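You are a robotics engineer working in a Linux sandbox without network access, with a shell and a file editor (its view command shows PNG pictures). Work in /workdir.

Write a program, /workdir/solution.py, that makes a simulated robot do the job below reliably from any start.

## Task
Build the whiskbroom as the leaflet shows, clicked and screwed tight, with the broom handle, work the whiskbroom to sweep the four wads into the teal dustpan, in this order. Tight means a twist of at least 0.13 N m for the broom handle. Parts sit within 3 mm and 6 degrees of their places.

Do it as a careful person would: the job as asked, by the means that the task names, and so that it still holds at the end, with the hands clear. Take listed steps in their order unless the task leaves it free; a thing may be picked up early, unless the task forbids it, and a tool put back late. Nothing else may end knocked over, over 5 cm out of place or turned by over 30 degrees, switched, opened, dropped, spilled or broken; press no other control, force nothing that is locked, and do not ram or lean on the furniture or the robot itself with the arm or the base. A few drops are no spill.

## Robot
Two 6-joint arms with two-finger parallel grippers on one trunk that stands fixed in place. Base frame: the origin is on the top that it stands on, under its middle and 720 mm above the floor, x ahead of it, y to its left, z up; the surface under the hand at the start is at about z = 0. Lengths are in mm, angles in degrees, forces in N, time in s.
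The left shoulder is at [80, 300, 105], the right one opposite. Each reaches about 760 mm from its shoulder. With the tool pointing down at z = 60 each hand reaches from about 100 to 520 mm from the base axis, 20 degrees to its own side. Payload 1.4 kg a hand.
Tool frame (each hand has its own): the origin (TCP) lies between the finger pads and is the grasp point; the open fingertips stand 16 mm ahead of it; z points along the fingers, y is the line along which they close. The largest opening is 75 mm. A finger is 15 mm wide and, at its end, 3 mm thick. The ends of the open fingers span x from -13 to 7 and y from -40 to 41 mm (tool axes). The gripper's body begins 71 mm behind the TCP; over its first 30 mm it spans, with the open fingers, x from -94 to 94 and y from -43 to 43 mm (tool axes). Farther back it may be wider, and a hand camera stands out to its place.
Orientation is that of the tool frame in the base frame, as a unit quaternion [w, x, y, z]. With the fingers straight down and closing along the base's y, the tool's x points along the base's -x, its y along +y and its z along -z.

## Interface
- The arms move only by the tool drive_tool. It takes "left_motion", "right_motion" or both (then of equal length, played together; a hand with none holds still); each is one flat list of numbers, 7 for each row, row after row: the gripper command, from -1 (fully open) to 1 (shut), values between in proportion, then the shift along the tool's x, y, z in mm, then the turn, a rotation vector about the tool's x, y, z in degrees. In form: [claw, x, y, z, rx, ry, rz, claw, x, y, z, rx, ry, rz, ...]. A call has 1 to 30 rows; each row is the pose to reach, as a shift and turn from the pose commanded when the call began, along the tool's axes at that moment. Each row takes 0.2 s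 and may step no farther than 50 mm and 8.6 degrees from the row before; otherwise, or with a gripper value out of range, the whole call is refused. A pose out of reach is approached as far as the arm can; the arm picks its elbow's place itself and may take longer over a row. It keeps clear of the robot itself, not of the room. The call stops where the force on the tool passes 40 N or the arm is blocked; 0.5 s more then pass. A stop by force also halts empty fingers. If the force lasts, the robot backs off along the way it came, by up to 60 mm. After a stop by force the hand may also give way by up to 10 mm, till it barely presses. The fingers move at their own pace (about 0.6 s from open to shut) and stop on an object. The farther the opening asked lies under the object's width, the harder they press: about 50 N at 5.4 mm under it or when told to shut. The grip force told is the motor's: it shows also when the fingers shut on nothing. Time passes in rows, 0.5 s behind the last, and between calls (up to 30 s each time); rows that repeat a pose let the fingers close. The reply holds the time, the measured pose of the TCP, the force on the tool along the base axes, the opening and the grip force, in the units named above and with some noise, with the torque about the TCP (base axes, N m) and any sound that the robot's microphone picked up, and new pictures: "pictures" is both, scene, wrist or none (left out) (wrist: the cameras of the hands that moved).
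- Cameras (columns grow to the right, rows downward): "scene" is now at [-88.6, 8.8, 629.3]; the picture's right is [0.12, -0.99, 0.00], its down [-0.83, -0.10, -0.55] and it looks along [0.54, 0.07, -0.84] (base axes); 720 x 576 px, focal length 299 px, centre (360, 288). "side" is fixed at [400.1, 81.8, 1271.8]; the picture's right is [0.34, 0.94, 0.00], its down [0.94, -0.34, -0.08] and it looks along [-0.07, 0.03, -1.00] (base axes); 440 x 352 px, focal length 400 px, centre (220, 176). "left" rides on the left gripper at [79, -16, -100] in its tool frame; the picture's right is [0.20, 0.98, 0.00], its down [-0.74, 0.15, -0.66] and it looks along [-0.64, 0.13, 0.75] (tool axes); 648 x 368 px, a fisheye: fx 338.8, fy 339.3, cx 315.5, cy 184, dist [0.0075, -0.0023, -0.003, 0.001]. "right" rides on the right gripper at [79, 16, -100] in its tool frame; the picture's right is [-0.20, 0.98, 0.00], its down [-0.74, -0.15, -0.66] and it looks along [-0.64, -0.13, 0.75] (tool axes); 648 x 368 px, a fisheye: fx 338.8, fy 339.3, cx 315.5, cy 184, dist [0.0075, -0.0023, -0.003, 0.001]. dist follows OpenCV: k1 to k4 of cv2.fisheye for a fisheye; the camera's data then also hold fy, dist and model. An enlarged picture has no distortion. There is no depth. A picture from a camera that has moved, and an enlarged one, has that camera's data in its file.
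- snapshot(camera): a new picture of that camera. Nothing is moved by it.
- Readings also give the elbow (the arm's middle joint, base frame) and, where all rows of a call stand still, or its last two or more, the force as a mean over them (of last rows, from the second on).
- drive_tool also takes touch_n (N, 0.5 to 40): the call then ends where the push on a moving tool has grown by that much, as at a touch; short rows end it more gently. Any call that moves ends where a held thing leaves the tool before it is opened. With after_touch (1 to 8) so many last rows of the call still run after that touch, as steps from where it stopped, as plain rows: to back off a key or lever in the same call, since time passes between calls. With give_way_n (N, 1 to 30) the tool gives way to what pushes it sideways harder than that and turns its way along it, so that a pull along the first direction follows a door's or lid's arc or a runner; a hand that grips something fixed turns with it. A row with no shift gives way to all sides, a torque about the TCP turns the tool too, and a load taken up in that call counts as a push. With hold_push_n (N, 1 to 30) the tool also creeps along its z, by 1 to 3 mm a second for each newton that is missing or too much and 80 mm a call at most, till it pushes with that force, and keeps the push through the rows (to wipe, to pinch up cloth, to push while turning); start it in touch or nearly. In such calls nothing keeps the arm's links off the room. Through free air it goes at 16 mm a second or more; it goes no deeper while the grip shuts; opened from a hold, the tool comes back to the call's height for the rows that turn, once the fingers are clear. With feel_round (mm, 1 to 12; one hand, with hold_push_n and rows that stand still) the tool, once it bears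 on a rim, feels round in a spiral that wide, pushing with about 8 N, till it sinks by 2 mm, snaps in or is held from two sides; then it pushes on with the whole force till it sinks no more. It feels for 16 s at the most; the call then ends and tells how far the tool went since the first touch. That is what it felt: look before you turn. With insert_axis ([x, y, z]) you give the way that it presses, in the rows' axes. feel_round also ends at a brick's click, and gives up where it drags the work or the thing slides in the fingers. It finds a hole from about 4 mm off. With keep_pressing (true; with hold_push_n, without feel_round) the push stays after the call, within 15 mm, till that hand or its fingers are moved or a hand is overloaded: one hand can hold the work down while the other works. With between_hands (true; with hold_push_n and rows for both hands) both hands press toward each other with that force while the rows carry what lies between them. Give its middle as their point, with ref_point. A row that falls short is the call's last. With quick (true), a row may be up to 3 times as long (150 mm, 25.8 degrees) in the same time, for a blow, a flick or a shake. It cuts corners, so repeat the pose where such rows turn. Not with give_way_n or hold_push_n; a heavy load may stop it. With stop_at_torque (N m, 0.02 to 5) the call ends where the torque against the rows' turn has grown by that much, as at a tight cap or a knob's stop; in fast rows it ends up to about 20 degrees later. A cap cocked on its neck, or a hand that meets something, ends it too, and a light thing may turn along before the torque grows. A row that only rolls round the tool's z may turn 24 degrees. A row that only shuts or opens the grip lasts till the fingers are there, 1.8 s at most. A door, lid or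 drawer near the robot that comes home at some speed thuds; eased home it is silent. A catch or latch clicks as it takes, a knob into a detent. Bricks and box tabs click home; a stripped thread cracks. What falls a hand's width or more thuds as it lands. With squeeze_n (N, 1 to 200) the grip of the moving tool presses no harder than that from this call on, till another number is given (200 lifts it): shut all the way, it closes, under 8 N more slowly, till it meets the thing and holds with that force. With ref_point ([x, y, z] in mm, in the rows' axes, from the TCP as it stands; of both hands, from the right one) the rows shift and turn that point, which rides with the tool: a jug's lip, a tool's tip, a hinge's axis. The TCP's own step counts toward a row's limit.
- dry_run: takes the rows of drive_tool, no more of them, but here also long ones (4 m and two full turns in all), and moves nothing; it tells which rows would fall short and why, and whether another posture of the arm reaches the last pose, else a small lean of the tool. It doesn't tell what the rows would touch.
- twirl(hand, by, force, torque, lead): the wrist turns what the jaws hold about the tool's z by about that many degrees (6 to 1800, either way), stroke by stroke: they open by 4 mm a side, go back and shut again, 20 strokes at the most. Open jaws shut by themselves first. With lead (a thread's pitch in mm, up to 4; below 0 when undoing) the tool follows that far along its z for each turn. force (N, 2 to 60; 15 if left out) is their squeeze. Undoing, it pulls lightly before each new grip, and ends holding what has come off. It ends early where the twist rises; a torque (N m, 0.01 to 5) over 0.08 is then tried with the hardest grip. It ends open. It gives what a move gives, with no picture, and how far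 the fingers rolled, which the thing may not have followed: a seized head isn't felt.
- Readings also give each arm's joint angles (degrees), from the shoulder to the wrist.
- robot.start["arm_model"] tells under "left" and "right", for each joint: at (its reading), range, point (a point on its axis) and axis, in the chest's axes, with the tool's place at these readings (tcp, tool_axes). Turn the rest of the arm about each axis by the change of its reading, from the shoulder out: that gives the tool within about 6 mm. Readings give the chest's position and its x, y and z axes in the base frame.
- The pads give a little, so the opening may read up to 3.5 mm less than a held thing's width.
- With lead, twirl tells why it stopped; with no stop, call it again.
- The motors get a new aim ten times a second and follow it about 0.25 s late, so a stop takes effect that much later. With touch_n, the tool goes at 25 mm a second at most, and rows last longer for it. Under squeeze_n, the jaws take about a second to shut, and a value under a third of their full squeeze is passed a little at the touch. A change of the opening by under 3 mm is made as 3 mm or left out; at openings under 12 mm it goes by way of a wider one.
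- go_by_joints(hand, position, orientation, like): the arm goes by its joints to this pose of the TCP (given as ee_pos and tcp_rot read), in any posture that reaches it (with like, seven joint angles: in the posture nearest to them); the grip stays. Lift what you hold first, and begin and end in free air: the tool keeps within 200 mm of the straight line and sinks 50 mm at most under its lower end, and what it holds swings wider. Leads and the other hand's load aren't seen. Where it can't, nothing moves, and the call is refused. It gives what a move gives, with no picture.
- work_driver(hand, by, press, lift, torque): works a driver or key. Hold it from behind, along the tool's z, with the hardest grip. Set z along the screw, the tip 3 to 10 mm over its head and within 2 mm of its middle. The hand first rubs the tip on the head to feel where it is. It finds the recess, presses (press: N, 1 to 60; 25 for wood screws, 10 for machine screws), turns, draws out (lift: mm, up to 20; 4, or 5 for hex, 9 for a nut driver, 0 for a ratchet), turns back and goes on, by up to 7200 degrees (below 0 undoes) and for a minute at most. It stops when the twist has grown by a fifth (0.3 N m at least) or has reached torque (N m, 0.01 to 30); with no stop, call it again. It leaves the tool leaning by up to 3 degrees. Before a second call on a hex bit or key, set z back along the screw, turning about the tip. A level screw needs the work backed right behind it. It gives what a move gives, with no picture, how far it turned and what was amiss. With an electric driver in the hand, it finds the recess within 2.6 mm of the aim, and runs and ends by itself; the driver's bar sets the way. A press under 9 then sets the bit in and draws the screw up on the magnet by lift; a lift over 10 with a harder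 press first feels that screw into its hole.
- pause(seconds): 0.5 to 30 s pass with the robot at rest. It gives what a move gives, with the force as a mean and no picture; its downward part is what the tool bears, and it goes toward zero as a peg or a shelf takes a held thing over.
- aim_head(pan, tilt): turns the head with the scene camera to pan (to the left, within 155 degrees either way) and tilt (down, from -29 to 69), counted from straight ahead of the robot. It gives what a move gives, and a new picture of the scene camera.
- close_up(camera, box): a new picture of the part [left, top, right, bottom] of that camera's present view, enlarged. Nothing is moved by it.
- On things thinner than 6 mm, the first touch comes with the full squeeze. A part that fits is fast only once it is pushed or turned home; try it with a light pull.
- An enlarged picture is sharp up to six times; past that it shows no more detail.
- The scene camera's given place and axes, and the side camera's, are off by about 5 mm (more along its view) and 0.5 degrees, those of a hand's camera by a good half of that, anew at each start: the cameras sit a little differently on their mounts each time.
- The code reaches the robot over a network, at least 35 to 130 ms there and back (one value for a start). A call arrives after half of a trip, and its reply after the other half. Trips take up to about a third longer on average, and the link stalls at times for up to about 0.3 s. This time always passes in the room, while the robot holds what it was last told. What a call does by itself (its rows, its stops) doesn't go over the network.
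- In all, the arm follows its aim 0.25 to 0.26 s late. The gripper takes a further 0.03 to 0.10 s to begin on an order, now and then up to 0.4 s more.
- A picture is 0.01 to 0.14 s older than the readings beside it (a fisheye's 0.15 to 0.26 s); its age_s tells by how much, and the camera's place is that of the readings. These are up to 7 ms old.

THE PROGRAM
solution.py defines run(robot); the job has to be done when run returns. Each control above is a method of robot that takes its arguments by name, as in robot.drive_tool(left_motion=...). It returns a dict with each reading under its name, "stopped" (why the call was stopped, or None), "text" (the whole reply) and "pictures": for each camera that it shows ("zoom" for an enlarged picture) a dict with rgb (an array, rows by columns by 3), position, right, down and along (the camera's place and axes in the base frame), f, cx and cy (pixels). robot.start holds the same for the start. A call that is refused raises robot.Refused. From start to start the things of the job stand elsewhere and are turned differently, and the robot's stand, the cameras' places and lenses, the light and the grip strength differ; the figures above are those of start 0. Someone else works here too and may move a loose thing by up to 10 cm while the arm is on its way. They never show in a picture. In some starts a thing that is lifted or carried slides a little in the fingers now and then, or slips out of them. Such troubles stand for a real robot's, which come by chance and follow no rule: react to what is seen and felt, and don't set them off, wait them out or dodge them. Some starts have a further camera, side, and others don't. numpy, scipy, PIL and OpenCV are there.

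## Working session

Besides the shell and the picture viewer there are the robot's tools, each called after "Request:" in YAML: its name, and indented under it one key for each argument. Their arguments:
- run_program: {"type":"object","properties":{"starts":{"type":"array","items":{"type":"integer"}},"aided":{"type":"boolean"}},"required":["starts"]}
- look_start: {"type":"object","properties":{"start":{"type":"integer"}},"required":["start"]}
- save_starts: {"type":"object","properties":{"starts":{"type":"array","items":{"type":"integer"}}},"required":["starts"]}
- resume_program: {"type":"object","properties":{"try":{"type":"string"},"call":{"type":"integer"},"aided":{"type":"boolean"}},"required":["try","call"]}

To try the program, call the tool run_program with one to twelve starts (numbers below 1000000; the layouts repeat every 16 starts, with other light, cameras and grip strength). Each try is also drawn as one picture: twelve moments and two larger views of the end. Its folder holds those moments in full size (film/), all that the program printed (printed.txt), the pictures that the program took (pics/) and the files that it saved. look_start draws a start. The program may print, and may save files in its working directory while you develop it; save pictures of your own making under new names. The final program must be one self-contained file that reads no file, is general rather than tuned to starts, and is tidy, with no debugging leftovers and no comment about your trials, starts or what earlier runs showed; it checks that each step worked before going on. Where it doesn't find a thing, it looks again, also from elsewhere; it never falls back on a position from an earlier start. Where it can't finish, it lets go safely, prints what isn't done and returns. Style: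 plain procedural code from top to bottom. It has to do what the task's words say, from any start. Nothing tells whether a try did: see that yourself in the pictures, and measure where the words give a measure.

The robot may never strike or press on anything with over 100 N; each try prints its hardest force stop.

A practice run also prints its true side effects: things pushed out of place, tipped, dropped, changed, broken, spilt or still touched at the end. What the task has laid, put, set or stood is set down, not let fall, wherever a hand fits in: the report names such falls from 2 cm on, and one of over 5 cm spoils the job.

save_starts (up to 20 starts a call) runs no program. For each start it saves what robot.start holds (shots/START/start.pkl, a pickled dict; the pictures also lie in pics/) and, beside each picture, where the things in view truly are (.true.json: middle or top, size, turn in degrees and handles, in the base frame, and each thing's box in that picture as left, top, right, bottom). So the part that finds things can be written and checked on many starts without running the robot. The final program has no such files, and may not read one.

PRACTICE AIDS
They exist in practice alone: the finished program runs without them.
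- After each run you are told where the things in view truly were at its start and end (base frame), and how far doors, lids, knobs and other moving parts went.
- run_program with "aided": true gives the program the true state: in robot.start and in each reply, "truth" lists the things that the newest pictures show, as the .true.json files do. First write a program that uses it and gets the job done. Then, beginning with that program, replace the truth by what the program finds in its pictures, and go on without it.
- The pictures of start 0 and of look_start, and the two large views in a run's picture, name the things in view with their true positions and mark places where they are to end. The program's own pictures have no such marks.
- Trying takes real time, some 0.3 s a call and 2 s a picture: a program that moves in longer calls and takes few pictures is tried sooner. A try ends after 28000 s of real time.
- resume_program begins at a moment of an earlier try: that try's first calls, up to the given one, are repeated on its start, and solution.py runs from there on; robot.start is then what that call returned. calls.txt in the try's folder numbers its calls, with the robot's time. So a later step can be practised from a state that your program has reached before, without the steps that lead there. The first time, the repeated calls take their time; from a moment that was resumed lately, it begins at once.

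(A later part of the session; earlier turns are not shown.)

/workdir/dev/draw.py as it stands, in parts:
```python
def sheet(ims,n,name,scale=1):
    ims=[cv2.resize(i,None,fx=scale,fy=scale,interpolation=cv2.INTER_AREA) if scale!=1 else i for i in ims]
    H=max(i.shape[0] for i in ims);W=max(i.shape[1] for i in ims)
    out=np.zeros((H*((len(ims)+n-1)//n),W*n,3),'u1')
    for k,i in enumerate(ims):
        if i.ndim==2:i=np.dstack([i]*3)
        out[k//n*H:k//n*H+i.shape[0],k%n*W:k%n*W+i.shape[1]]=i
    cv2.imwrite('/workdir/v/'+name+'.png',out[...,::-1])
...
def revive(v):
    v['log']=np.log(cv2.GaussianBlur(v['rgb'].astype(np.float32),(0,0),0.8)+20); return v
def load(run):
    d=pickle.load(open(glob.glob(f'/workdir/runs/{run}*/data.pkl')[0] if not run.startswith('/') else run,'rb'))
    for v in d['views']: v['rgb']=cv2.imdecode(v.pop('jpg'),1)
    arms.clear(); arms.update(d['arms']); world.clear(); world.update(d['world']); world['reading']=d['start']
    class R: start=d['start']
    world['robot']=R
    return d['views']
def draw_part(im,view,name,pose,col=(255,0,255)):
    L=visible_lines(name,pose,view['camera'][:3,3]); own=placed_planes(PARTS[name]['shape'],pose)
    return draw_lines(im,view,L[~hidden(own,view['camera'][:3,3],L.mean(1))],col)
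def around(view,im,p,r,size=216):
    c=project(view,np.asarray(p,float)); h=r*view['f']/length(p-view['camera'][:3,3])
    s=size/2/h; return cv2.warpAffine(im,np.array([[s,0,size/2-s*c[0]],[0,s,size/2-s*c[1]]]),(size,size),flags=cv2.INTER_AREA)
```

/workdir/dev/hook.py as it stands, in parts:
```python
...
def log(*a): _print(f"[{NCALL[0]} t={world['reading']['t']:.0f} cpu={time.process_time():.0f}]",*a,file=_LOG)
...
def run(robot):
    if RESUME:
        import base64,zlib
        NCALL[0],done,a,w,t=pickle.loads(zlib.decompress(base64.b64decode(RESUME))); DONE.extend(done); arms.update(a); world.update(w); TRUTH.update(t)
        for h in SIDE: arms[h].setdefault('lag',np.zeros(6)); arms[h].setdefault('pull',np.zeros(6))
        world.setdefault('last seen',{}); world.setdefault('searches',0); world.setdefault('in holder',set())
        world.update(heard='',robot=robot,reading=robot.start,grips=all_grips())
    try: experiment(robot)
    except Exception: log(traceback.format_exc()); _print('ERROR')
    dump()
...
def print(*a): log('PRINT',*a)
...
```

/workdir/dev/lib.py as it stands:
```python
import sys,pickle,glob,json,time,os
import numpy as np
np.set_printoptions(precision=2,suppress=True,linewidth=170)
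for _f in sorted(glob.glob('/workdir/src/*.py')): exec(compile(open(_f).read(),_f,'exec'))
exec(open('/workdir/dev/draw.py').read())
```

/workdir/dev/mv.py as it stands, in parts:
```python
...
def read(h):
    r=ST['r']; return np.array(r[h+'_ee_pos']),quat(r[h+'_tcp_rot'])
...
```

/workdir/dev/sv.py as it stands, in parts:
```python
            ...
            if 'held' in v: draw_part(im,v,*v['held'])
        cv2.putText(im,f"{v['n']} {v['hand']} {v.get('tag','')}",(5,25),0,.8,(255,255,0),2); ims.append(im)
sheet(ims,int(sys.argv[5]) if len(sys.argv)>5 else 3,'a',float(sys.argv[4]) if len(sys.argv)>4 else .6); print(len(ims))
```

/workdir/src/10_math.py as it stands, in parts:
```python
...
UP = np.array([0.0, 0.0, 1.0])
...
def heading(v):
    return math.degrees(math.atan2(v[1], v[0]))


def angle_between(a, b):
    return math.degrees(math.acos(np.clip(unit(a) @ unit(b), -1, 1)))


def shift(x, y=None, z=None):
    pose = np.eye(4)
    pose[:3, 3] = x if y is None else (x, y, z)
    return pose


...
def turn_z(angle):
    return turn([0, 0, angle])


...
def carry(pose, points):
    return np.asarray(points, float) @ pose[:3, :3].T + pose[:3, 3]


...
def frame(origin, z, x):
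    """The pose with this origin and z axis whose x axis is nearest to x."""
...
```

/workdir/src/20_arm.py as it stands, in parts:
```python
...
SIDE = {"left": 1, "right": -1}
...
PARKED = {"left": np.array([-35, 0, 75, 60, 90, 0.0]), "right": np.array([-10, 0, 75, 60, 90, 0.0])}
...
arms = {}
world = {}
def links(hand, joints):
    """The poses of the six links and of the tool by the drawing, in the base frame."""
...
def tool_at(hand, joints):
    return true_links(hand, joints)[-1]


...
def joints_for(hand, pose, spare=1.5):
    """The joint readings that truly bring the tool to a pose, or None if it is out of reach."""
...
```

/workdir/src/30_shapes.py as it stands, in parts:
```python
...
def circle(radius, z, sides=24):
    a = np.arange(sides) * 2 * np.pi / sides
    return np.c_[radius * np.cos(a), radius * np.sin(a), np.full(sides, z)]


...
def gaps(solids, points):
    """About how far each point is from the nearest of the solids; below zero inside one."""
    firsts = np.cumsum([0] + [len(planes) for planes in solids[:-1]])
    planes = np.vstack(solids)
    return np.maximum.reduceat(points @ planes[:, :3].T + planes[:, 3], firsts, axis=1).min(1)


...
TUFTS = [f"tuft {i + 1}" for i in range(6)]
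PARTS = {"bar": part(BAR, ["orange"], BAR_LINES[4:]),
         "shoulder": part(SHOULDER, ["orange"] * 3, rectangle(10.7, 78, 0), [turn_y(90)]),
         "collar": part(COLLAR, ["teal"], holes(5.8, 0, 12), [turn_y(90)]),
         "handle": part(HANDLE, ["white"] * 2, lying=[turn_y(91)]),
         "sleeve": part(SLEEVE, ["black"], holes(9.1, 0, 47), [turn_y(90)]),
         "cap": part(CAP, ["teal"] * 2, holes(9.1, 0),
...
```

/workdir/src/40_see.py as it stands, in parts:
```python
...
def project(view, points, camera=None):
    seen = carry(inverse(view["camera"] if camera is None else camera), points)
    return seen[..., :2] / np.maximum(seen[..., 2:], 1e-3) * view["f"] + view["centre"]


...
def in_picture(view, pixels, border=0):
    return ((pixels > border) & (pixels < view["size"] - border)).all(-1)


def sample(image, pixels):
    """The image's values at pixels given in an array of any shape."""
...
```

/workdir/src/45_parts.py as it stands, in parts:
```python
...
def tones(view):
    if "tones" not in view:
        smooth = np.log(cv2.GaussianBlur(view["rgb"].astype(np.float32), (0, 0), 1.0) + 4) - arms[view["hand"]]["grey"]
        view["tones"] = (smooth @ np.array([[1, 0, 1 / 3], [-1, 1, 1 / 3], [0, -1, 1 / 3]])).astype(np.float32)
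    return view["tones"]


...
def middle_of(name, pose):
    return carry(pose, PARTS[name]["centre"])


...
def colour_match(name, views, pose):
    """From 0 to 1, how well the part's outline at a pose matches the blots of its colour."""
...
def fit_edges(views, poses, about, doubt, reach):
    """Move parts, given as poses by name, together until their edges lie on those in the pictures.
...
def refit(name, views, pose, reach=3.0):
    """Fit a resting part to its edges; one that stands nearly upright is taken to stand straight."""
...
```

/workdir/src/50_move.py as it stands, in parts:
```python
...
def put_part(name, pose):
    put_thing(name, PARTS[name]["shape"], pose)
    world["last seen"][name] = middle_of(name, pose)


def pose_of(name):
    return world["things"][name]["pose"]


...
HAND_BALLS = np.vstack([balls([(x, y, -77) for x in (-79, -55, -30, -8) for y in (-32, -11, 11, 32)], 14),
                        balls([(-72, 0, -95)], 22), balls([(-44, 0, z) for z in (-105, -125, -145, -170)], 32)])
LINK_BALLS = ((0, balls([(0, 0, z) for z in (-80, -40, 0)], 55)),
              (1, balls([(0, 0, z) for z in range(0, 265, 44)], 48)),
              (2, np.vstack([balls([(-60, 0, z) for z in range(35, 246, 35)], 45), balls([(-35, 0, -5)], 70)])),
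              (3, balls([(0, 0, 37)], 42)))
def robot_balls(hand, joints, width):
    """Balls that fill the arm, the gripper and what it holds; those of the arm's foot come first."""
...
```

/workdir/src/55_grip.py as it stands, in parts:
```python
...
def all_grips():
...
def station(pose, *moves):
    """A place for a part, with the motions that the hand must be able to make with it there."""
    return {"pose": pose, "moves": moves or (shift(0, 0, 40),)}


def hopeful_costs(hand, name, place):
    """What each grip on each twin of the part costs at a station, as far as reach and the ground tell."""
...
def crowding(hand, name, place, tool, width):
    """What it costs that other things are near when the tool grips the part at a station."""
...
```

View /workdir/v/a.png

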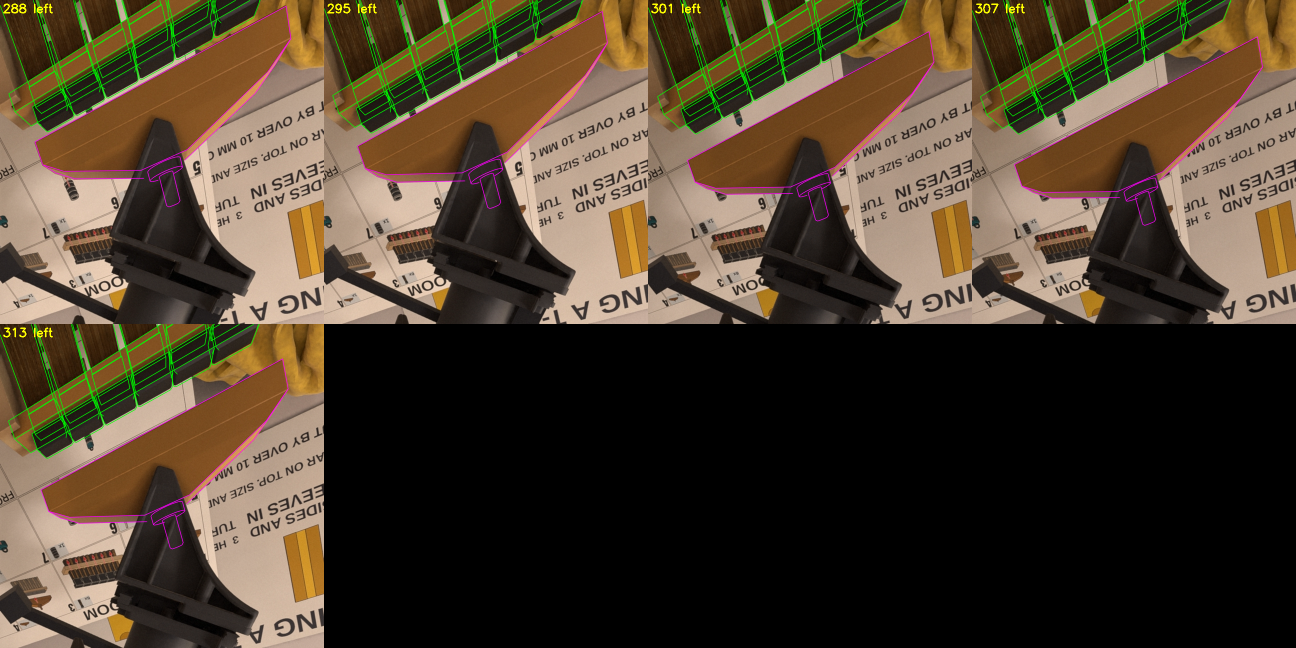

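```bash
cd /workdir && grep -h "KEY\|TEXT" runs/027_start*/log.txt | cut -d' ' -f4- | cut -c1-200 | sort | uniq -c | sort -rn | head -20; grep "KEY\|TEXT" runs/027_start105/log.txt | cut -c1-200; sed -n 286,293p runs/027_start105/calls.txt | cut -c1-200; python - <<'E'
import pickle,numpy as np
d=pickle.load(open('runs/027_start105/data.pkl','rb'))
print(d['last']['text'][:1500])
E
grep -rh "joints allow\|times; it has" runs/*/log.txt | cut -c1-300 | head -3
```

```text
      7 KEY heard snap
      1 KEY stops so far 1
      1 KEY stopped in row 8 (right hand) the arm was blocked; the commanded pose is now the measured one
      1 KEY stopped in row 8 (left hand) the held thing left the tool; the commanded pose is now the measured one
      1 KEY right hand out of reach, approached as far as the arm can row 2 (row 2: the arm would meet the other arm; short by 16.0 mm and 3.0 degrees)
      1 KEY left hand out of reach, approached as far as the arm can row 18 (row 18: the arm would meet the other arm; short by 17.0 mm and 2.0 degrees)
[98 t=177 cpu=34] KEY heard snap
[281 t=445 cpu=45] KEY left hand out of reach, approached as far as the arm can row 18 (row 18: the arm would meet the other arm; short by 17.0 mm and 2.0 degrees)
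[290 t=454 cpu=113] KEY right hand out of reach, approached as far as the arm can row 2 (row 2: the arm would meet the other arm; short by 16.0 mm and 3.0 degrees)
286 450.5 s pause
287 450.8 s close_up
288 451.2 s close_up
289 452.4 s drive_tool
290 453.5 s drive_tool
291 454.7 s drive_tool
292 455.9 s drive_tool
293 457.0 s drive_tool
t: 475.7
left_ee_pos: [270.3, -15.1, 253.6]
left_tcp_rot: [0.509, 0.321, 0.785, 0.15]
left_force: [-0.2, 0.1, -0.5]
left_moment: [0.05, 0.01, 0.01]
left_width: 0.0
left_grasp_force: 41.1
left_joint angles: [77.4, 6.4, 0.0, 85.5, 54.9, 148.5, 13.9]
left_elbow: [70.9, 252.0, 366.9]
right_ee_pos: [440.9, 53.8, 198.2]
right_tcp_rot: [-0.278, 0.706, -0.617, -0.208]
right_force: [-0.1, -0.6, 0.8]
right_moment: [0.08, -0.05, 0.05]
right_width: 28.5
right_grasp_force: 60.4
right_joint angles: [37.3, 43.7, 0.0, 31.4, 75.3, 60.9, -52.5]
right_elbow: [221.2, -176.9, 296.0]
right hand out of reach, approached as far as the arm can: row 2 (row 2: the arm would meet the other arm; short by 6.0 mm and 1.0 degrees)
right joints allow a turn about the tool's z of: [0.0, -10.0]
chest position: [0.1, -0.1, 105.0]
chest axes: [[1.0, 0.0, 0.0], [0.0, 1.0, 0.0], [0.0, 0.0, 1.0]]
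[5 t=7 cpu=1] KEY 0.89 times; it has an f, cx and cy of its own 
[9 t=13 cpu=2] KEY 0.89 times; it has an f, cx and cy of its own 
[12 t=18 cpu=3] KEY 0.89 times; it has an f, cx and cy of its own 
```

```bash
cd /workdir && cat > /tmp/a.py <<'E'
exec(open('dev/lib.py').read())
for run in ('027_start105','027_start100','027_start106','027_start99'):
    V=load(run); d=pickle.load(open(f'runs/{run}/data.pkl','rb'))
    J={}; out=[]
    for h,n,aim,row,rd,F,M,st in d['forces']:
        J[h]=rd
        if len(J)==2:
            for k in SIDE: arms[k]['load']=np.zeros((0,4))
            a,b=robot_balls('left',J['left'],40),robot_balls('right',J['right'],40)
            D=cdist(a[:,:3],b[:,:3])-a[:,3:]-b[:,3]; i,j=np.unravel_index(D.argmin(),D.shape)
            out.append((round(D.min()),n,h,i,j))
    print(run,sorted(out)[:3], [o for o in out if o[1] in (281,290,291) and '105' in run])
print([ (l,len(g)) for l,g in LINK_BALLS],len(HAND_BALLS))
E
python /tmp/a.py | sed 's/np.int64//g'; grep -h "out of reach" runs/0[01]*/log.txt runs/02[0-5]*/log.txt | cut -c1-170 | head
```

```text
027_start105 [(22, 314, 'right', (258), (17)), (34, 281, 'left', (266), (12)), (34, 289, 'right', (266), (12))] [(34, 281, 'left', (266), (12)), (34, 290, 'right', (266), (12)), (34, 291, 'right', (266), (12))]
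027_start100 [(20, 256, 'left', (256), (70)), (20, 263, 'right', (256), (70)), (20, 272, 'right', (256), (58))] []
027_start106 [(17, 382, 'right', (268), (58)), (18, 383, 'right', (268), (58)), (19, 385, 'right', (268), (58))] []
027_start99 [(45, 272, 'left', (246), (46)), (46, 279, 'right', (246), (48)), (46, 281, 'right', (246), (48))] []
[(0, 3), (1, 7), (2, 8), (3, 1)] 21
```

```bash
cd /workdir && python - <<'E'
exec(open('dev/lib.py').read())
V=load('027_start96')
ims=[]
for v in V:
    if 312<v['n']<356 and v['size'][0]==648 and abs(v['f']-V[0]['f'])>1:
        im=v['rgb'].copy(); p=project(v,np.array([112,110,7.])); cv2.circle(im,tuple(int(x) for x in np.clip(p,-999,999)),40,(255,0,255),1)
        cv2.putText(im,f"{v['n']} {v['hand']}",(5,25),0,.8,(255,255,0),2); ims.append(im)
sheet(ims,3,'a',.7); print(len(ims), world['last seen']['tuft 6'])
E
```

```text
9 [116.08 109.41   5.85]
```

View /workdir/v/a.png

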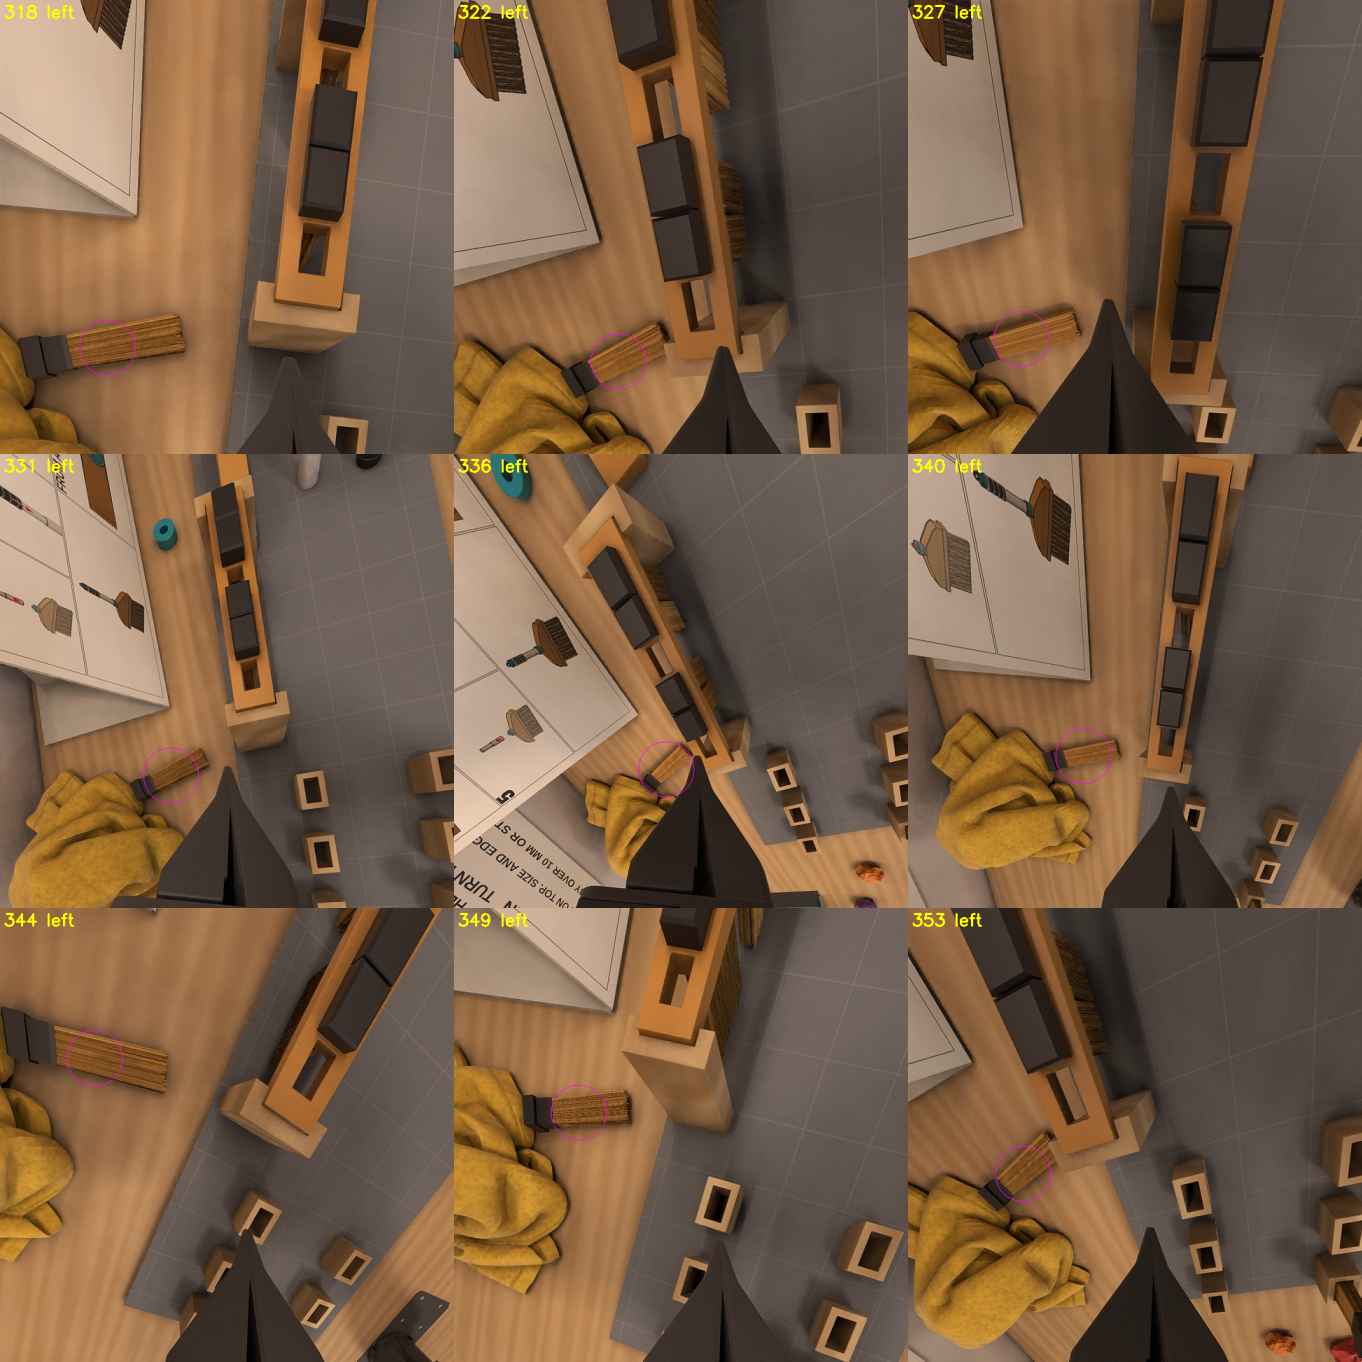

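```bash
cd /workdir && cat > /tmp/a.py <<'E'
exec(open('dev/lib.py').read())
V=load('027_start96'); d=pickle.load(open('runs/027_start96/data.pkl','rb'))
for h,n,aim,row,rd,F,M,st in d['forces']:
    if 308<n<314: print(n,tool_at(h,rd)[:3,3],tool_at(h,aim)[:3,3],tool_at(h,rd)[:3,2],F,st)
n,done,a,w,t=pickle.load(open('runs/027_start96/ck_tuft5.pkl','rb'))
E
python /tmp/a.py; sed -n 309,314p runs/027_start96/calls.txt; ./lg 027_start96 900 140 | grep -v best_pose | grep -v "^ " | tail -12; ./lg 027_start100 48 160 | grep -v settle | tail -22
```

```text
309 [-46.68 273.93 107.74] [-43.29 274.44 107.74] [ 0.63  0.   -0.78] [-0.9, -0.1, 2.4] None
310 [-46.58 273.93 107.63] [-43.29 274.44 107.74] [ 0.63  0.   -0.78] [0.7, 0.3, 4.2] None
311 [-46.29 274.75 153.7 ] [-47.47 274.08 152.59] [ 0.64  0.01 -0.77] [-3.1, -0.3, -3.3] None
312 [ 23.64  36.38 248.08] [ -5.71 -12.39 217.82] [ 0.7  -0.05 -0.71] [-0.3, 1.4, -0.1] stopped in row 8 (left hand): the held thing left the tool; the commanded pose is now the measured one
309 531.8 s drive_tool
310 533.0 s drive_tool
311 535.5 s drive_tool
312 538.7 s drive_tool
313 540.1 s pause
314 541.4 s pause
[312 t=539] STOP stopped in row 8 (left hand): the held thing left the tool; the commanded pose is now the measured one [([37., 10., 73., 56
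[312 t=539] PRINT the left arm was stopped: stopped in row 8 (left hand): the held thing left the tool; the commanded pose is now the measur
[436 t=774] PRINT the tuft 6 was not found
[567 t=1041] PRINT the tuft 6 was not found
[610 t=1121] search tuft 6 
[620 t=1148] PRINT the right hand found no way to take the tuft 6
[631 t=1171] PRINT the tuft 6 is not where it was seen
[659 t=1226] search tuft 6 
[668 t=1251] PRINT the right hand found no way to take the tuft 6
[670 t=1256] Traceback (most recent call last):
<run_path>.Trouble: the right hand found no way to take the tuft 6

[433 t=775] best_pose sleeve (([-174.1, -197. , 8.9]), 'tilt', 0, 'yaw', 136, (0.77))
[433 t=775] plan_move right sleeve ('h16 l57 lo', (25.5), ([-0., -0., 227.]), True)
[441 t=792] take right sleeve [0.0, 23.8]
[450 t=806] check_hold [0.5 0.7 0.4 0.5 -0.2 0. ] at [2.4 1.3 296.8] share 0.76 [0.88, 0.81]
[455 t=813] check_hold [0.6 0.3 -0.1 0.1 -0. -0. ] at [0.6 0.2 284.5] share 0.75 [0.81, 0.87]
[461 t=828] height_seen left sleeve ((227.5), (0.05))
[461 t=828] TRUTH sleeve (([0., 0., 251.]), 'yaw', 159.0, 'tilt', 0, 'bar', [448.0, 29.0, 95.0], 0)
[462 t=830] CHECKPOINT sleeve
[463 t=833] plan_move right cap ('h-73 l27 lo', np.int64(25), ([-150., 155., 41.]), False)
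[471 t=848] best_pose cap (([-91.1, -289.9, 8.7]), 'tilt', 0, 'yaw', 60, (0.83))
[471 t=848] plan_move right cap ('h-70 l27 lo', np.int64(25), ([-150., 155., 41.]), False)
[479 t=867] take right cap [0.0, 23.8]
[483 t=877] check_hold [0.8 1.7 -0. -1.3 0.5 0.2] at [-147.5 154.1 58.2] share 0.73 [-1.0]
[487 t=884] set_down right 
[495 t=894] best_pose cap (([-149. , 155.5, 44.9]), 'tilt', 0, 'yaw', -132, (0.74))
[495 t=894] plan_move right cap ('h78 l57 lo', np.int64(25), ([0., -0., 275.]), True)
[503 t=908] take right cap [0.0, 23.6]
[512 t=922] check_hold [-1. 0.8 0.5 0.6 -0.7 0.1] at [1. 1.5 297.1] share 0.62 [0.82, 0.61]
[518 t=931] check_hold [0.4 0.2 -0.1 0.1 0.1 -0. ] at [0.5 -0.5 284.2] share 0.63 [0.81, 0.61]
[521 t=939] HEARD snap
[523 t=942] TRUTH cap (([0., 0., 288.]), 'yaw', 153.0, 'tilt', 0, 'bar', [448.0, 29.0, 95.0], 0)
[524 t=943] CHECKPOINT cap
```

```bash
cd /workdir && cat > /tmp/a.py <<'E'
exec(open('dev/lib.py').read())
V=load('027_start100'); ims=[]
n,done,a,w,t=pickle.load(open('runs/027_start100/ck_cap.pkl','rb'))
for k,v in enumerate(V):
    if 463<v['n']<524 and v['f']>600:
        im=v['rgb'].copy(); pose=v['held'][1] if 'held' in v else [u for u in V[k:] if u['n']>v['n']+ (8 if v['n'] in range(463,472) or v['n'] in range(487,496) else -1) and 'cap' in u['things']]
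        if not 'held' in v:
            c=[u for u in V if u['n']>(471 if v['n']<480 else 495) and 'cap' in u['things']]; pose=c[0]['things']['cap']
        draw_part(im,v,'cap',pose); im=around(v,im,middle_of('cap',pose),26,300); cv2.putText(im,f"{v['n']} {v['hand']}",(5,25),0,.8,(255,255,0),2); ims.append(im)
sheet(ims,4,'a'); print(len(ims))
E
python /tmp/a.py
```

```text
12
```

View /workdir/v/a.png

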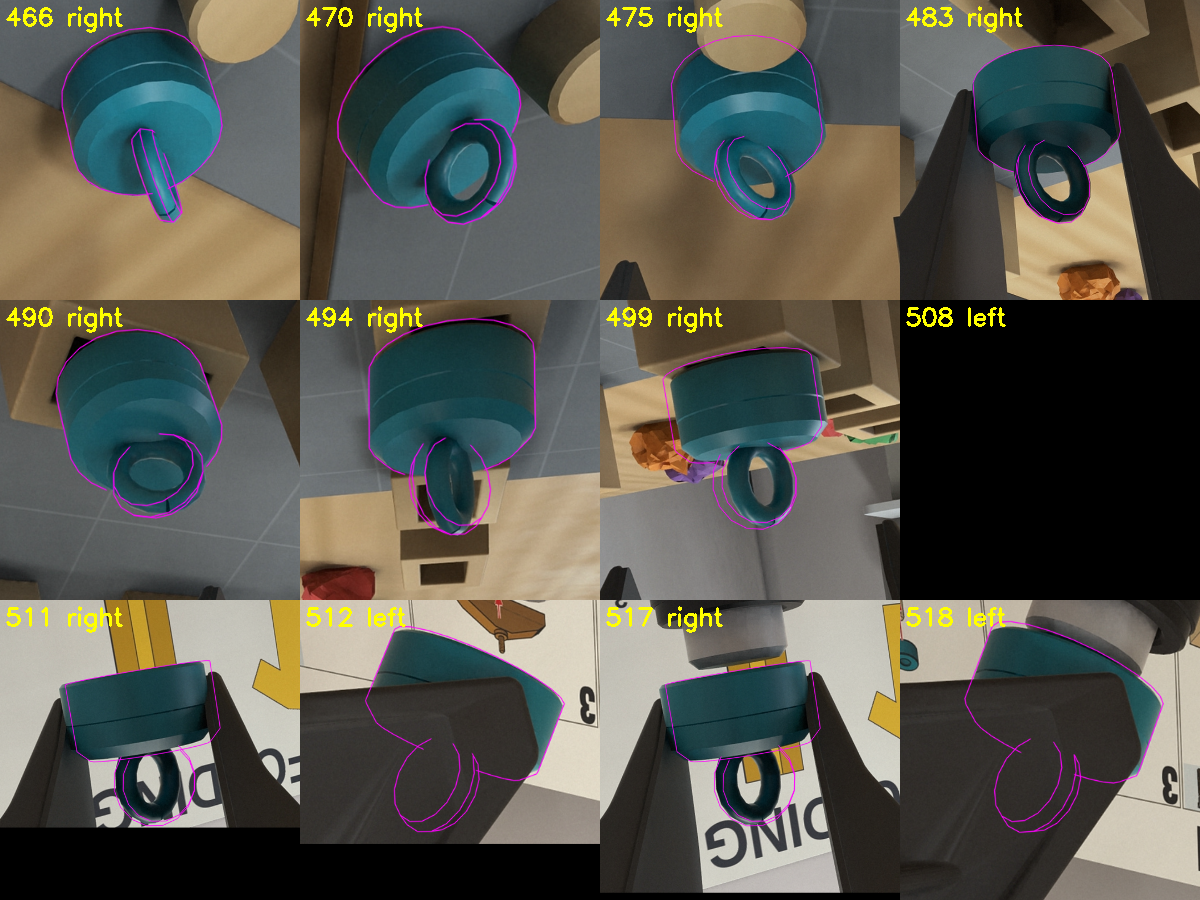

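```bash
cd /workdir && ./lg 027_start106 900 150 | awk -F'[[ ]' '$2>=274 && $2<=475' | grep -v "settle\|height_seen right" | head -40;  ./lg 027_start106 900 150 | grep "height_seen right" | awk '{printf "%s%s ",$6,$7}'; echo; ./lg 027_start100 900 150 | grep "height_seen right" | awk '{printf "%s%s ",$6,$7}'; echo; ./lg 027_start100 900 150 | awk -F'[[ ]' '$2>=273 && $2<=335' | grep -v "settle\|height_seen right" | head -20
```

```text
[274 t=428] CHECKPOINT tuft 3
[275 t=431] plan_move right shoulder ('h-7 l25 hi', np.int64(10), ([0., -0., 101.]), True)
[283 t=442] best_pose shoulder (([-122. , -191.9, 25.4]), 'tilt', 94, 'yaw', -5, (0.64))
[283 t=442] plan_move right shoulder ('h-7 l31 hi', np.int64(10), ([-0., 0., 101.]), True)
[291 t=454] take right shoulder [0.0, 8.1]
[300 t=473] check_hold [0.4 -1.3 0.3 -0.4 -0.8 0.3] at [-4.5 -1.9 121.2] share 0.42 [0.77, 0.72]
[307 t=484] check_hold [-0. 0.2 -0.2 -0.1 0.7 0.8] at [0.3 0.6 116.9] share 0.51 [0.79, 0.8]
[310 t=492] HEARD snap
[312 t=495] TRUTH shoulder (([0., 0., 139.]), 'yaw', 180.0, 'tilt', 0, 'bar', [409.0, 57.0, 95.0], 0)
[313 t=497] CHECKPOINT shoulder
[314 t=501] plan_move right collar ('h2 l36 lo', np.int64(29), ([0., 0., 155.]), True)
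[323 t=514] best_pose collar (([-22.4, -380.7, -0.7]), 'tilt', 0, 'yaw', 42, (0.9))
[323 t=514] plan_move right collar ('h2 l30 lo', np.int64(29), ([-0., 0., 155.]), True)
[333 t=530] take right collar [0.0, 27.8]
[342 t=544] check_hold [0.8 0.3 0.1 -1.6 0.6 0. ] at [1.9 0.6 188.1] share 0.74 [0.74, 0.58]
[349 t=556] check_hold [-0.1 -0.4 0.2 -0.2 -0.2 0. ] at [0.9 -0.9 179.1] share 0.79 [0.87, 0.52]
[355 t=566] check_hold [0.1 0. 0.1 0.1 -0.1 0. ] at [-0.2 -0.2 178.9] share 0.87 [0.83, 0.49]
[361 t=577] height_seen left collar ((154.7), (0.01))
[361 t=577] TRUTH collar (([0., 1., 161.]), 'yaw', 100.0, 'tilt', 0, 'bar', [409.0, 57.0, 95.0], 0)
[362 t=579] CHECKPOINT collar
[363 t=582] plan_move right handle ('h30 l51 lo', np.int64(21), ([0., 0., 168.]), True)
[363 t=582] plan_move right handle ('h30 l51 lo', np.int64(21), ([0., 0., 168.]), True)
[372 t=597] take right handle [0.0, 19.6]
[381 t=610] check_hold [-0.5 -1.3 1. 0.3 0.4 0. ] at [3. -5. 189.1] share 0.89 [0.75, 0.49]
[388 t=622] check_hold [0.3 0.7 -0.4 -0. 0. 0. ] at [-0.3 0.3 178.3] share 0.94 [0.77, 0.54]
[455 t=784] TRUTH handle (([0., 0., 225.]), 'yaw', 212.0, 'tilt', 0, 'bar', [408.0, 56.0, 95.0], 0)
[456 t=786] CHECKPOINT handle
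[466 t=809] best_pose sleeve (([77.1, -263.2, 11.3]), 'tilt', 89, 'yaw', 114, (0.72))
[466 t=809] PRINT the left hand found no way to take the sleeve
[469 t=821] plan_move right sleeve ('h17 l6 lo', (25.5), ([-0., 0., 274.]), True)
((172.2),(0.0)) ((171.7),(0.01)) ((171.1),(-0.02)) ((170.8),(0.02)) ((170.0),(-0.01)) ((169.4),(0.01)) ((169.4),(0.0)) ((169.1),(0.02)) ((168.4),(0.01)) ((168.0),(0.03)) ((167.5),(-0.01)) ((167.5),(0.03)) ((167.5),(0.01)) 
((171.5),(-0.03)) ((171.2),(0.0)) ((171.1),(0.0)) ((170.5),(-0.01)) ((169.9),(0.0)) ((169.6),(0.0)) ((169.3),(0.02)) ((168.9),(-0.01)) ((168.6),(-0.01)) ((168.1),(0.01)) ((167.7),(0.02)) ((167.2),(-0.01)) ((167.2),(-0.01)) ((167.3),(-0.01)) ((167.2),(0.02)) 
[273 t=435] CHECKPOINT shoulder
[274 t=439] plan_move right collar ('h-6 l23 lo', np.int64(29), ([-0., 0., 155.]), True)
[282 t=450] best_pose collar (([34.5, -170.3, 6.6]), 'tilt', 29, 'yaw', 66, (0.8))
[282 t=450] plan_move right collar ('h5 l16 lo', np.int64(29), ([-0., 0., 155.]), True)
[289 t=466] take right collar [0.0, 25.6]
[298 t=479] check_hold [0.8 0.8 0.3 0.2 -0. 0. ] at [3.1 1.8 190.6] share 0.81 [0.8, 0.64]
[305 t=491] check_hold [0.2 0.4 -0.1 0.2 0.2 0. ] at [0.9 -0.3 178.4] share 0.83 [0.71, 0.65]
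[311 t=502] check_hold [0.1 0.3 -0. 0.2 0. 0. ] at [-0.5 0.3 178.7] share 0.83 [0.79, 0.74]
[317 t=515] height_seen left collar ((154.6), (0.08))
[317 t=515] TRUTH collar (([1. , -0.1, 161. ]), 'yaw', 7.0, 'tilt', 0, 'bar', [448.0, 29.0, 95.0], 0)
[318 t=517] CHECKPOINT collar
[319 t=520] plan_move right handle ('h20 l57 lo', np.int64(21), ([0., 0., 168.]), True)
[319 t=520] plan_move right handle ('h20 l57 lo', np.int64(21), ([0., 0., 168.]), True)
[328 t=537] take right handle [0.0, 19.4]
```

```bash
cd /workdir && cat > dev/ck.py <<'E'
exec(open('/workdir/dev/lib.py').read())
from scipy.spatial.transform import Rotation as Rot
def set_joints(h,j,w=40):
    T=links(h,j)[-1]; world['reading'].update({h+'_ee_pos':T[:3,3],h+'_tcp_rot':Rot.from_matrix(T[:3,:3]).as_quat()[[3,0,1,2]],h+'_width':w}); arms[h]['aim']=np.array(j,float)
def load_ck(run,name):
    n,done,a,w,t=pickle.load(open(glob.glob(f'/workdir/runs/{run}*/ck_{name}.pkl')[0],'rb'))
    arms.clear(); arms.update(a); world.clear(); world.update(w); world['reading']={'t':0}
    for h in SIDE: set_joints(h,arms[h]['aim'])
    if 'G' not in globals(): globals()['G']=all_grips()
    world['grips']=G
    return t
def tf(T): return 'h%.0f l%.0f %s'%(heading(T[:3,2]),angle_between(T[:3,2],-UP),'lo' if T[2,0]<0 else 'hi')
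E
cat > /tmp/a.py <<'E'
exec(open('dev/ck.py').read())
load_ck('027_start106','handle')
for h in SIDE: set_joints(h,PARKED[h])
print({k:t['pose'][:3,3].round() for k,t in world['things'].items() if k in('leaflet','sleeve','cap','room')},heading(pose_of('leaflet')[:3,0]))
name='sleeve'; hand='right'; P=frame((77.3,-263.4,11.7),(-1,0,0),UP); put_part(name,P)
here=station(P); ways=world['grips'][name]
c=hopeful_costs(hand,name,here); print(np.isfinite(c).sum())
seen=set()
for tw,g in zip(*np.unravel_index(np.argsort(c,axis=None),c.shape)):
    if not np.isfinite(c[tw,g]): break
    T=P@ways['twins'][tw]@ways['tools'][g]
    if abs(T[2,1])>0.01: continue
    key=(tf(T),round(T[0,3]/5))
    if key in seen: continue
    seen.add(key)
    if angle_between(T[:3,2],-UP)>14:
        own=robot_balls(hand,joints_for(hand,T),40)[10:]
        print(tf(T),T[:3,3].round(),round(c[tw,g],1),round(crowding(hand,name,here,T,25.5),1),min((round((gaps(t['planes'],own[:,:3])-own[:,3]).min(),1),k) for k,t in world['things'].items() if k not in(name,'table')))
E
python /tmp/a.py | sed 's/np.float64//' | head -40
```

```text
{'room': array([-407.,  -50.,   -4.]), 'leaflet': array([  84., -162.,    0.]), 'cap': array([ -74., -406.,   -1.]), 'sleeve': array([  30., -263.,   12.])} 1.2283827680248327
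25
```

```bash
cd /workdir && cat > /tmp/a.py <<'E'
exec(open('dev/lib.py').read())
ims=[]
for run,a,b in (('027_start99',252,261),('027_start106',275,283),('027_start105',262,270)):
    V=load(run); vs=[revive(v) for v in V if a<v['n']<=b and v['size'][1]>400]
    pose=[u for u in V if u['n']>b and 'shoulder' in u['things']][0]['things']['shoulder']
    for k in list(world['things']):
        if k in PARTS: del world['things'][k]
    for k,p in vs[0]['things'].items():
        if k in PARTS and k!='shoulder': put_part(k,p)
    print(run,[v['n'] for v in vs],refit('shoulder',vs,pose)[1],colour_match('shoulder',vs,pose))
    for v in vs:
        ims.append(around(v,draw_part(v['rgb'].copy(),v,'shoulder',pose),middle_of('shoulder',pose),95,450))
sheet(ims,3,'a')
E
python /tmp/a.py
```

```text
027_start99 [256, 257, 260, 261] 0.5451127819548872 0.817673153427013
027_start106 [278, 279, 282, 283] 0.593939393939394 0.5965828267405605
027_start105 [265, 266, 269, 270] 0.43333333333333335 0.8131695124583836
```

View /workdir/v/a.png

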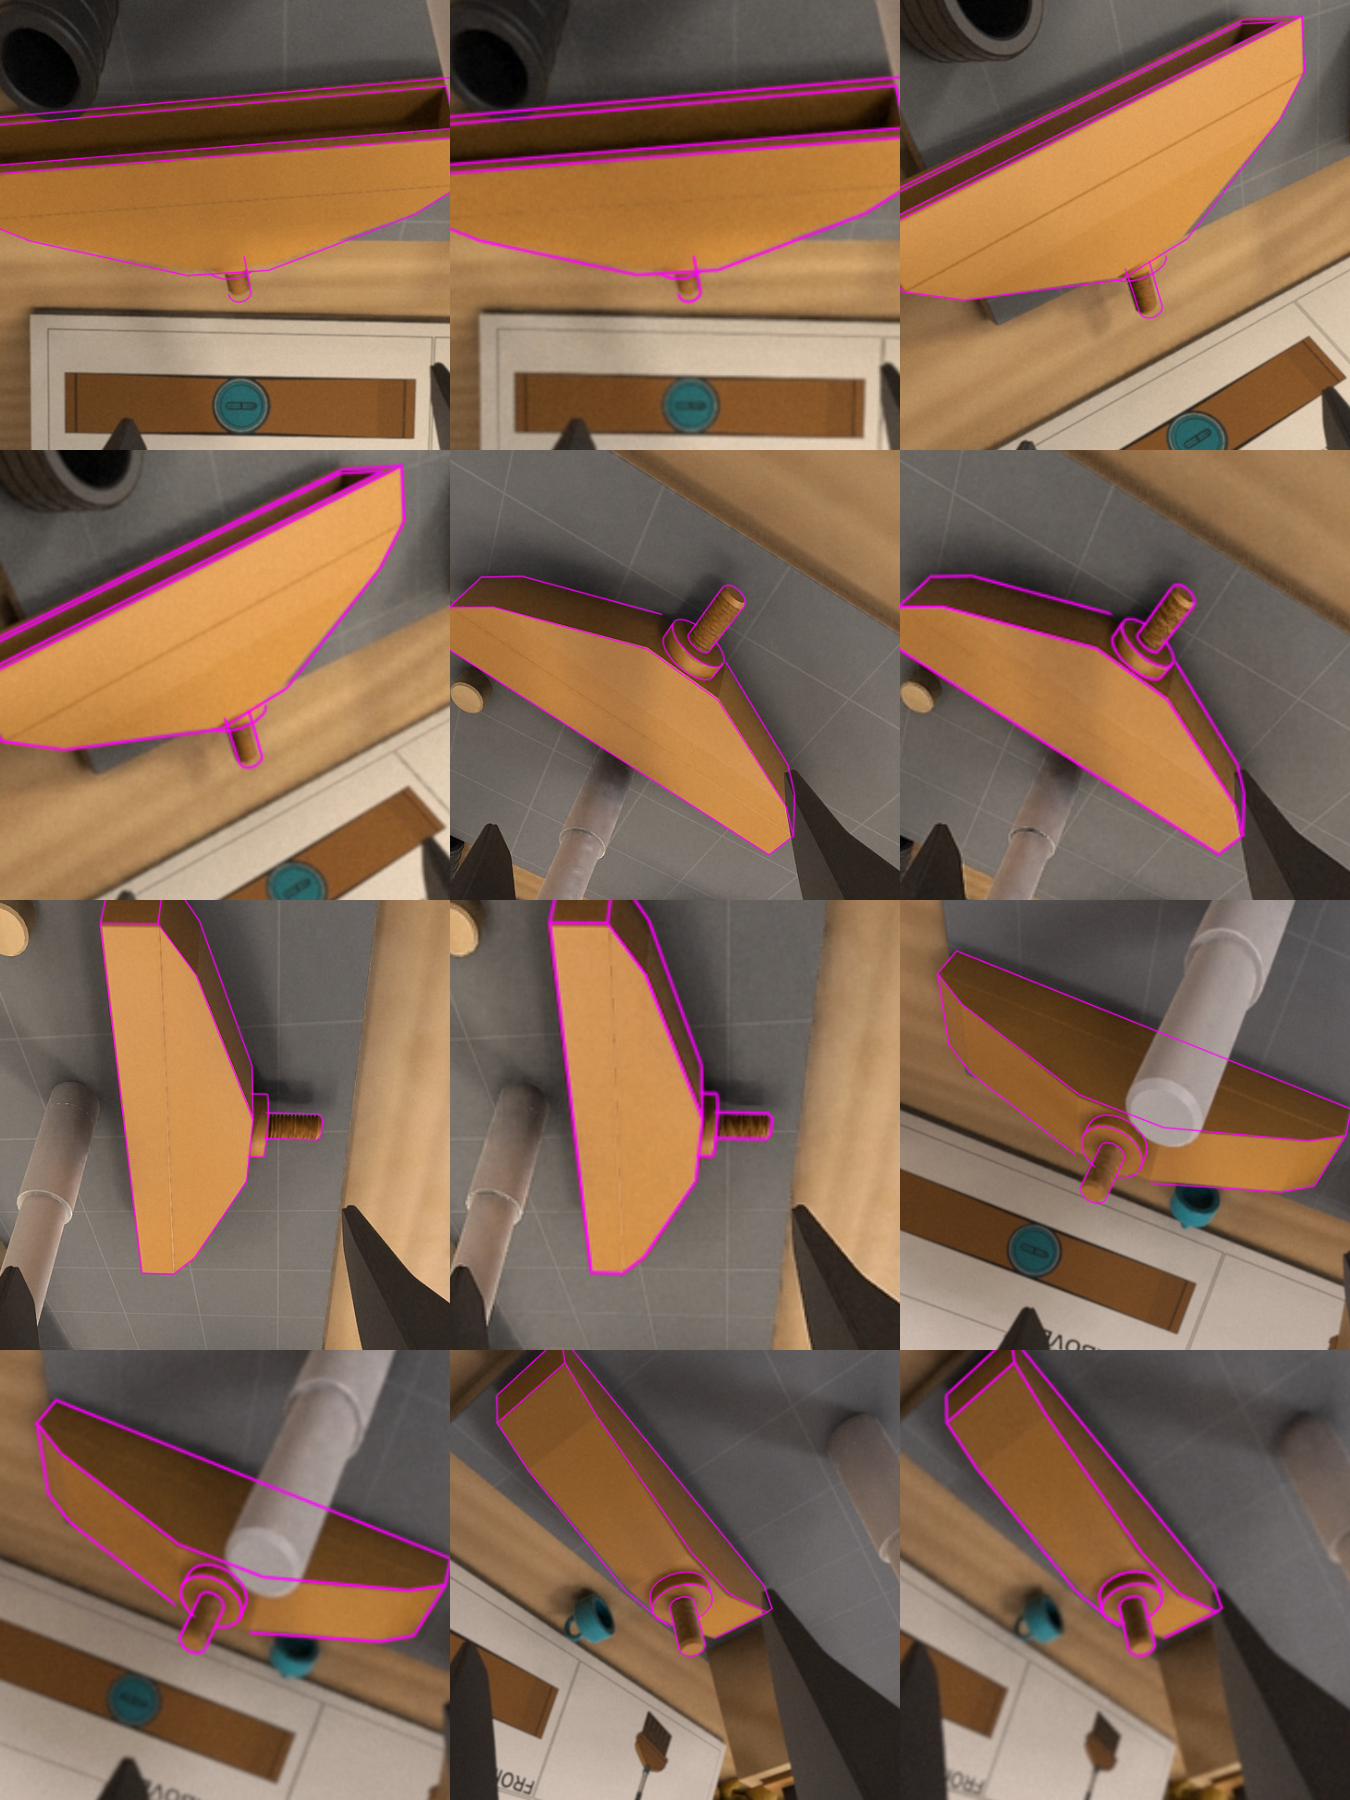

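```bash
cd /workdir && grep -l go_by_joints dev/*.py; python - <<'E'
import re
for r in ('100','105'):
    p=0
    for l in open(f'runs/027_start{r}/log.txt'):
        m=re.match(r'\[(\d+) t=(\d+) cpu=(\d+)\] (.{0,30})',l)
        if m:
            if int(m[3])-p>5: print(r,m[1],m[2],int(m[3])-p,m[4])
            p=int(m[3])
E
cat > /tmp/a.py <<'E'
exec(open('dev/lib.py').read())
V=load('027_start96')
P=frame((116,109,7),carry(turn_z(16),(1,0,0)),UP)@shift(0,0,-48.5)
def show(v,P,tag):
    for nm,pts in (('bristle',[(6,y,z) for y in range(-7,8,2) for z in range(8,66,2)]),('head',[(9,y,z) for y in range(-7,8,2) for z in range(86,95,2)])):
        px=project(v,carry(P,pts))
        if in_picture(v,px).all(): t=sample(tones(v),px); print(v['n'],tag,nm,np.percentile(t,10,axis=0),np.percentile(t,90,axis=0))
for v in V:
    if v['n'] in (318,327,340,349):
        show(v,P,'lit'); px=project(v,np.array([(x,y,0) for x in range(50,110,4) for y in range(20,80,4)])); t=sample(tones(v),px); print('   table',np.percentile(t,5,axis=0),np.percentile(t,95,axis=0))
for run in ('027_start100','027_start106','027_start105'):
    V=load(run); log=open(f'runs/{run}/log.txt').read(); out=[]
    import re
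    for m in re.finditer(r'\[(\d+) .*\] take (\w+) (\w+ ?\d?)',log):
        n,name=int(m[1]),m[3].strip(); v=revive([v for v in V if v['n']<n and v['hand']==m[2]][-1])
        for k in list(world['things']):
            if k in PARTS: del world['things'][k]
        for k,p in v['things'].items():
            if k in PARTS and k!=name: put_part(k,p)
        pose=v['things'][name]; res=[]
        for off in ((0,0,0),(0,7,0),(12,0,0),(15,15,0)):
            p=shift(off)@pose; mo,sh=fit_edges([v],{name:p},shift(middle_of(name,p)),np.array([1.5,1.5,.7,.2,.2,1]),3); res.append('%.2f/%.2f'%(sh,colour_match(name,[v],mo@p)))
        if name not in TUFTS[2:]: print(name,*res)
E
python /tmp/a.py
```

```text
dev/exp1.py
100 49 89 14 best_pose collar (array([ -86.
100 274 439 79 plan_move right collar ('h-6 l
105 51 89 14 best_pose collar (array([ -74.
105 288 450 68 check_hold [-0.2  0.4  0.5  0.
318 lit bristle [ 0.32  0.65 -0.27] [ 0.38  0.78 -0.03]
318 lit head [ 0.06  0.05 -0.57] [ 0.24  0.76 -0.48]
   table [0.19 0.3  0.29] [0.23 0.35 0.46]
327 lit bristle [ 0.3   0.63 -0.1 ] [0.36 0.74 0.07]
327 lit head [ 0.06  0.06 -0.69] [ 0.22  0.58 -0.64]
   table [0.19 0.31 0.02] [0.25 0.35 0.35]
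340 lit bristle [ 0.32  0.64 -0.19] [ 0.36  0.76 -0.03]
340 lit head [ 0.06  0.06 -0.74] [ 0.23  0.68 -0.54]
   table [0.2  0.31 0.13] [0.24 0.34 0.28]
349 lit bristle [ 0.32  0.66 -0.27] [ 0.37  0.78 -0.1 ]
349 lit head [ 0.07  0.09 -0.77] [ 0.2   0.47 -0.63]
   table [ 0.19  0.31 -0.07] [0.34 0.66 0.43]
tuft 1 0.48/0.76 0.38/0.51 0.45/0.71 0.21/0.35
tuft 2 0.54/0.79 0.33/0.59 0.28/0.70 0.28/0.44
shoulder 0.54/0.83 0.12/0.79 0.13/0.62 0.33/0.58
collar 0.74/0.89 0.27/0.73 0.36/0.34 0.20/0.14
handle 0.81/0.12 0.41/0.38 0.50/0.09 0.30/0.48
sleeve 0.64/0.87 0.38/0.60 0.55/0.82 0.36/0.42
cap 0.78/0.88 0.39/0.73 0.00/0.34 0.00/0.11
cap 0.67/0.76 0.53/0.78 0.36/0.29 0.17/0.45
tuft 1 0.60/0.78 0.29/0.50 0.40/0.63 0.22/0.27
tuft 2 0.54/0.74 0.36/0.50 0.31/0.51 0.25/0.31
shoulder 0.67/0.71 0.50/0.66 0.06/0.40 0.08/0.28
collar 0.92/0.87 0.00/0.60 0.20/0.65 0.00/0.28
handle 0.88/0.20 0.22/0.44 0.16/0.17 0.27/0.56
sleeve 0.63/0.77 0.18/0.57 0.43/0.62 0.00/0.20
tuft 1 0.58/0.73 0.29/0.46 0.38/0.69 0.21/0.29
tuft 2 0.52/0.79 0.32/0.50 0.39/0.66 0.20/0.29
shoulder 0.42/0.63 0.33/0.66 0.00/0.39 0.11/0.35
```

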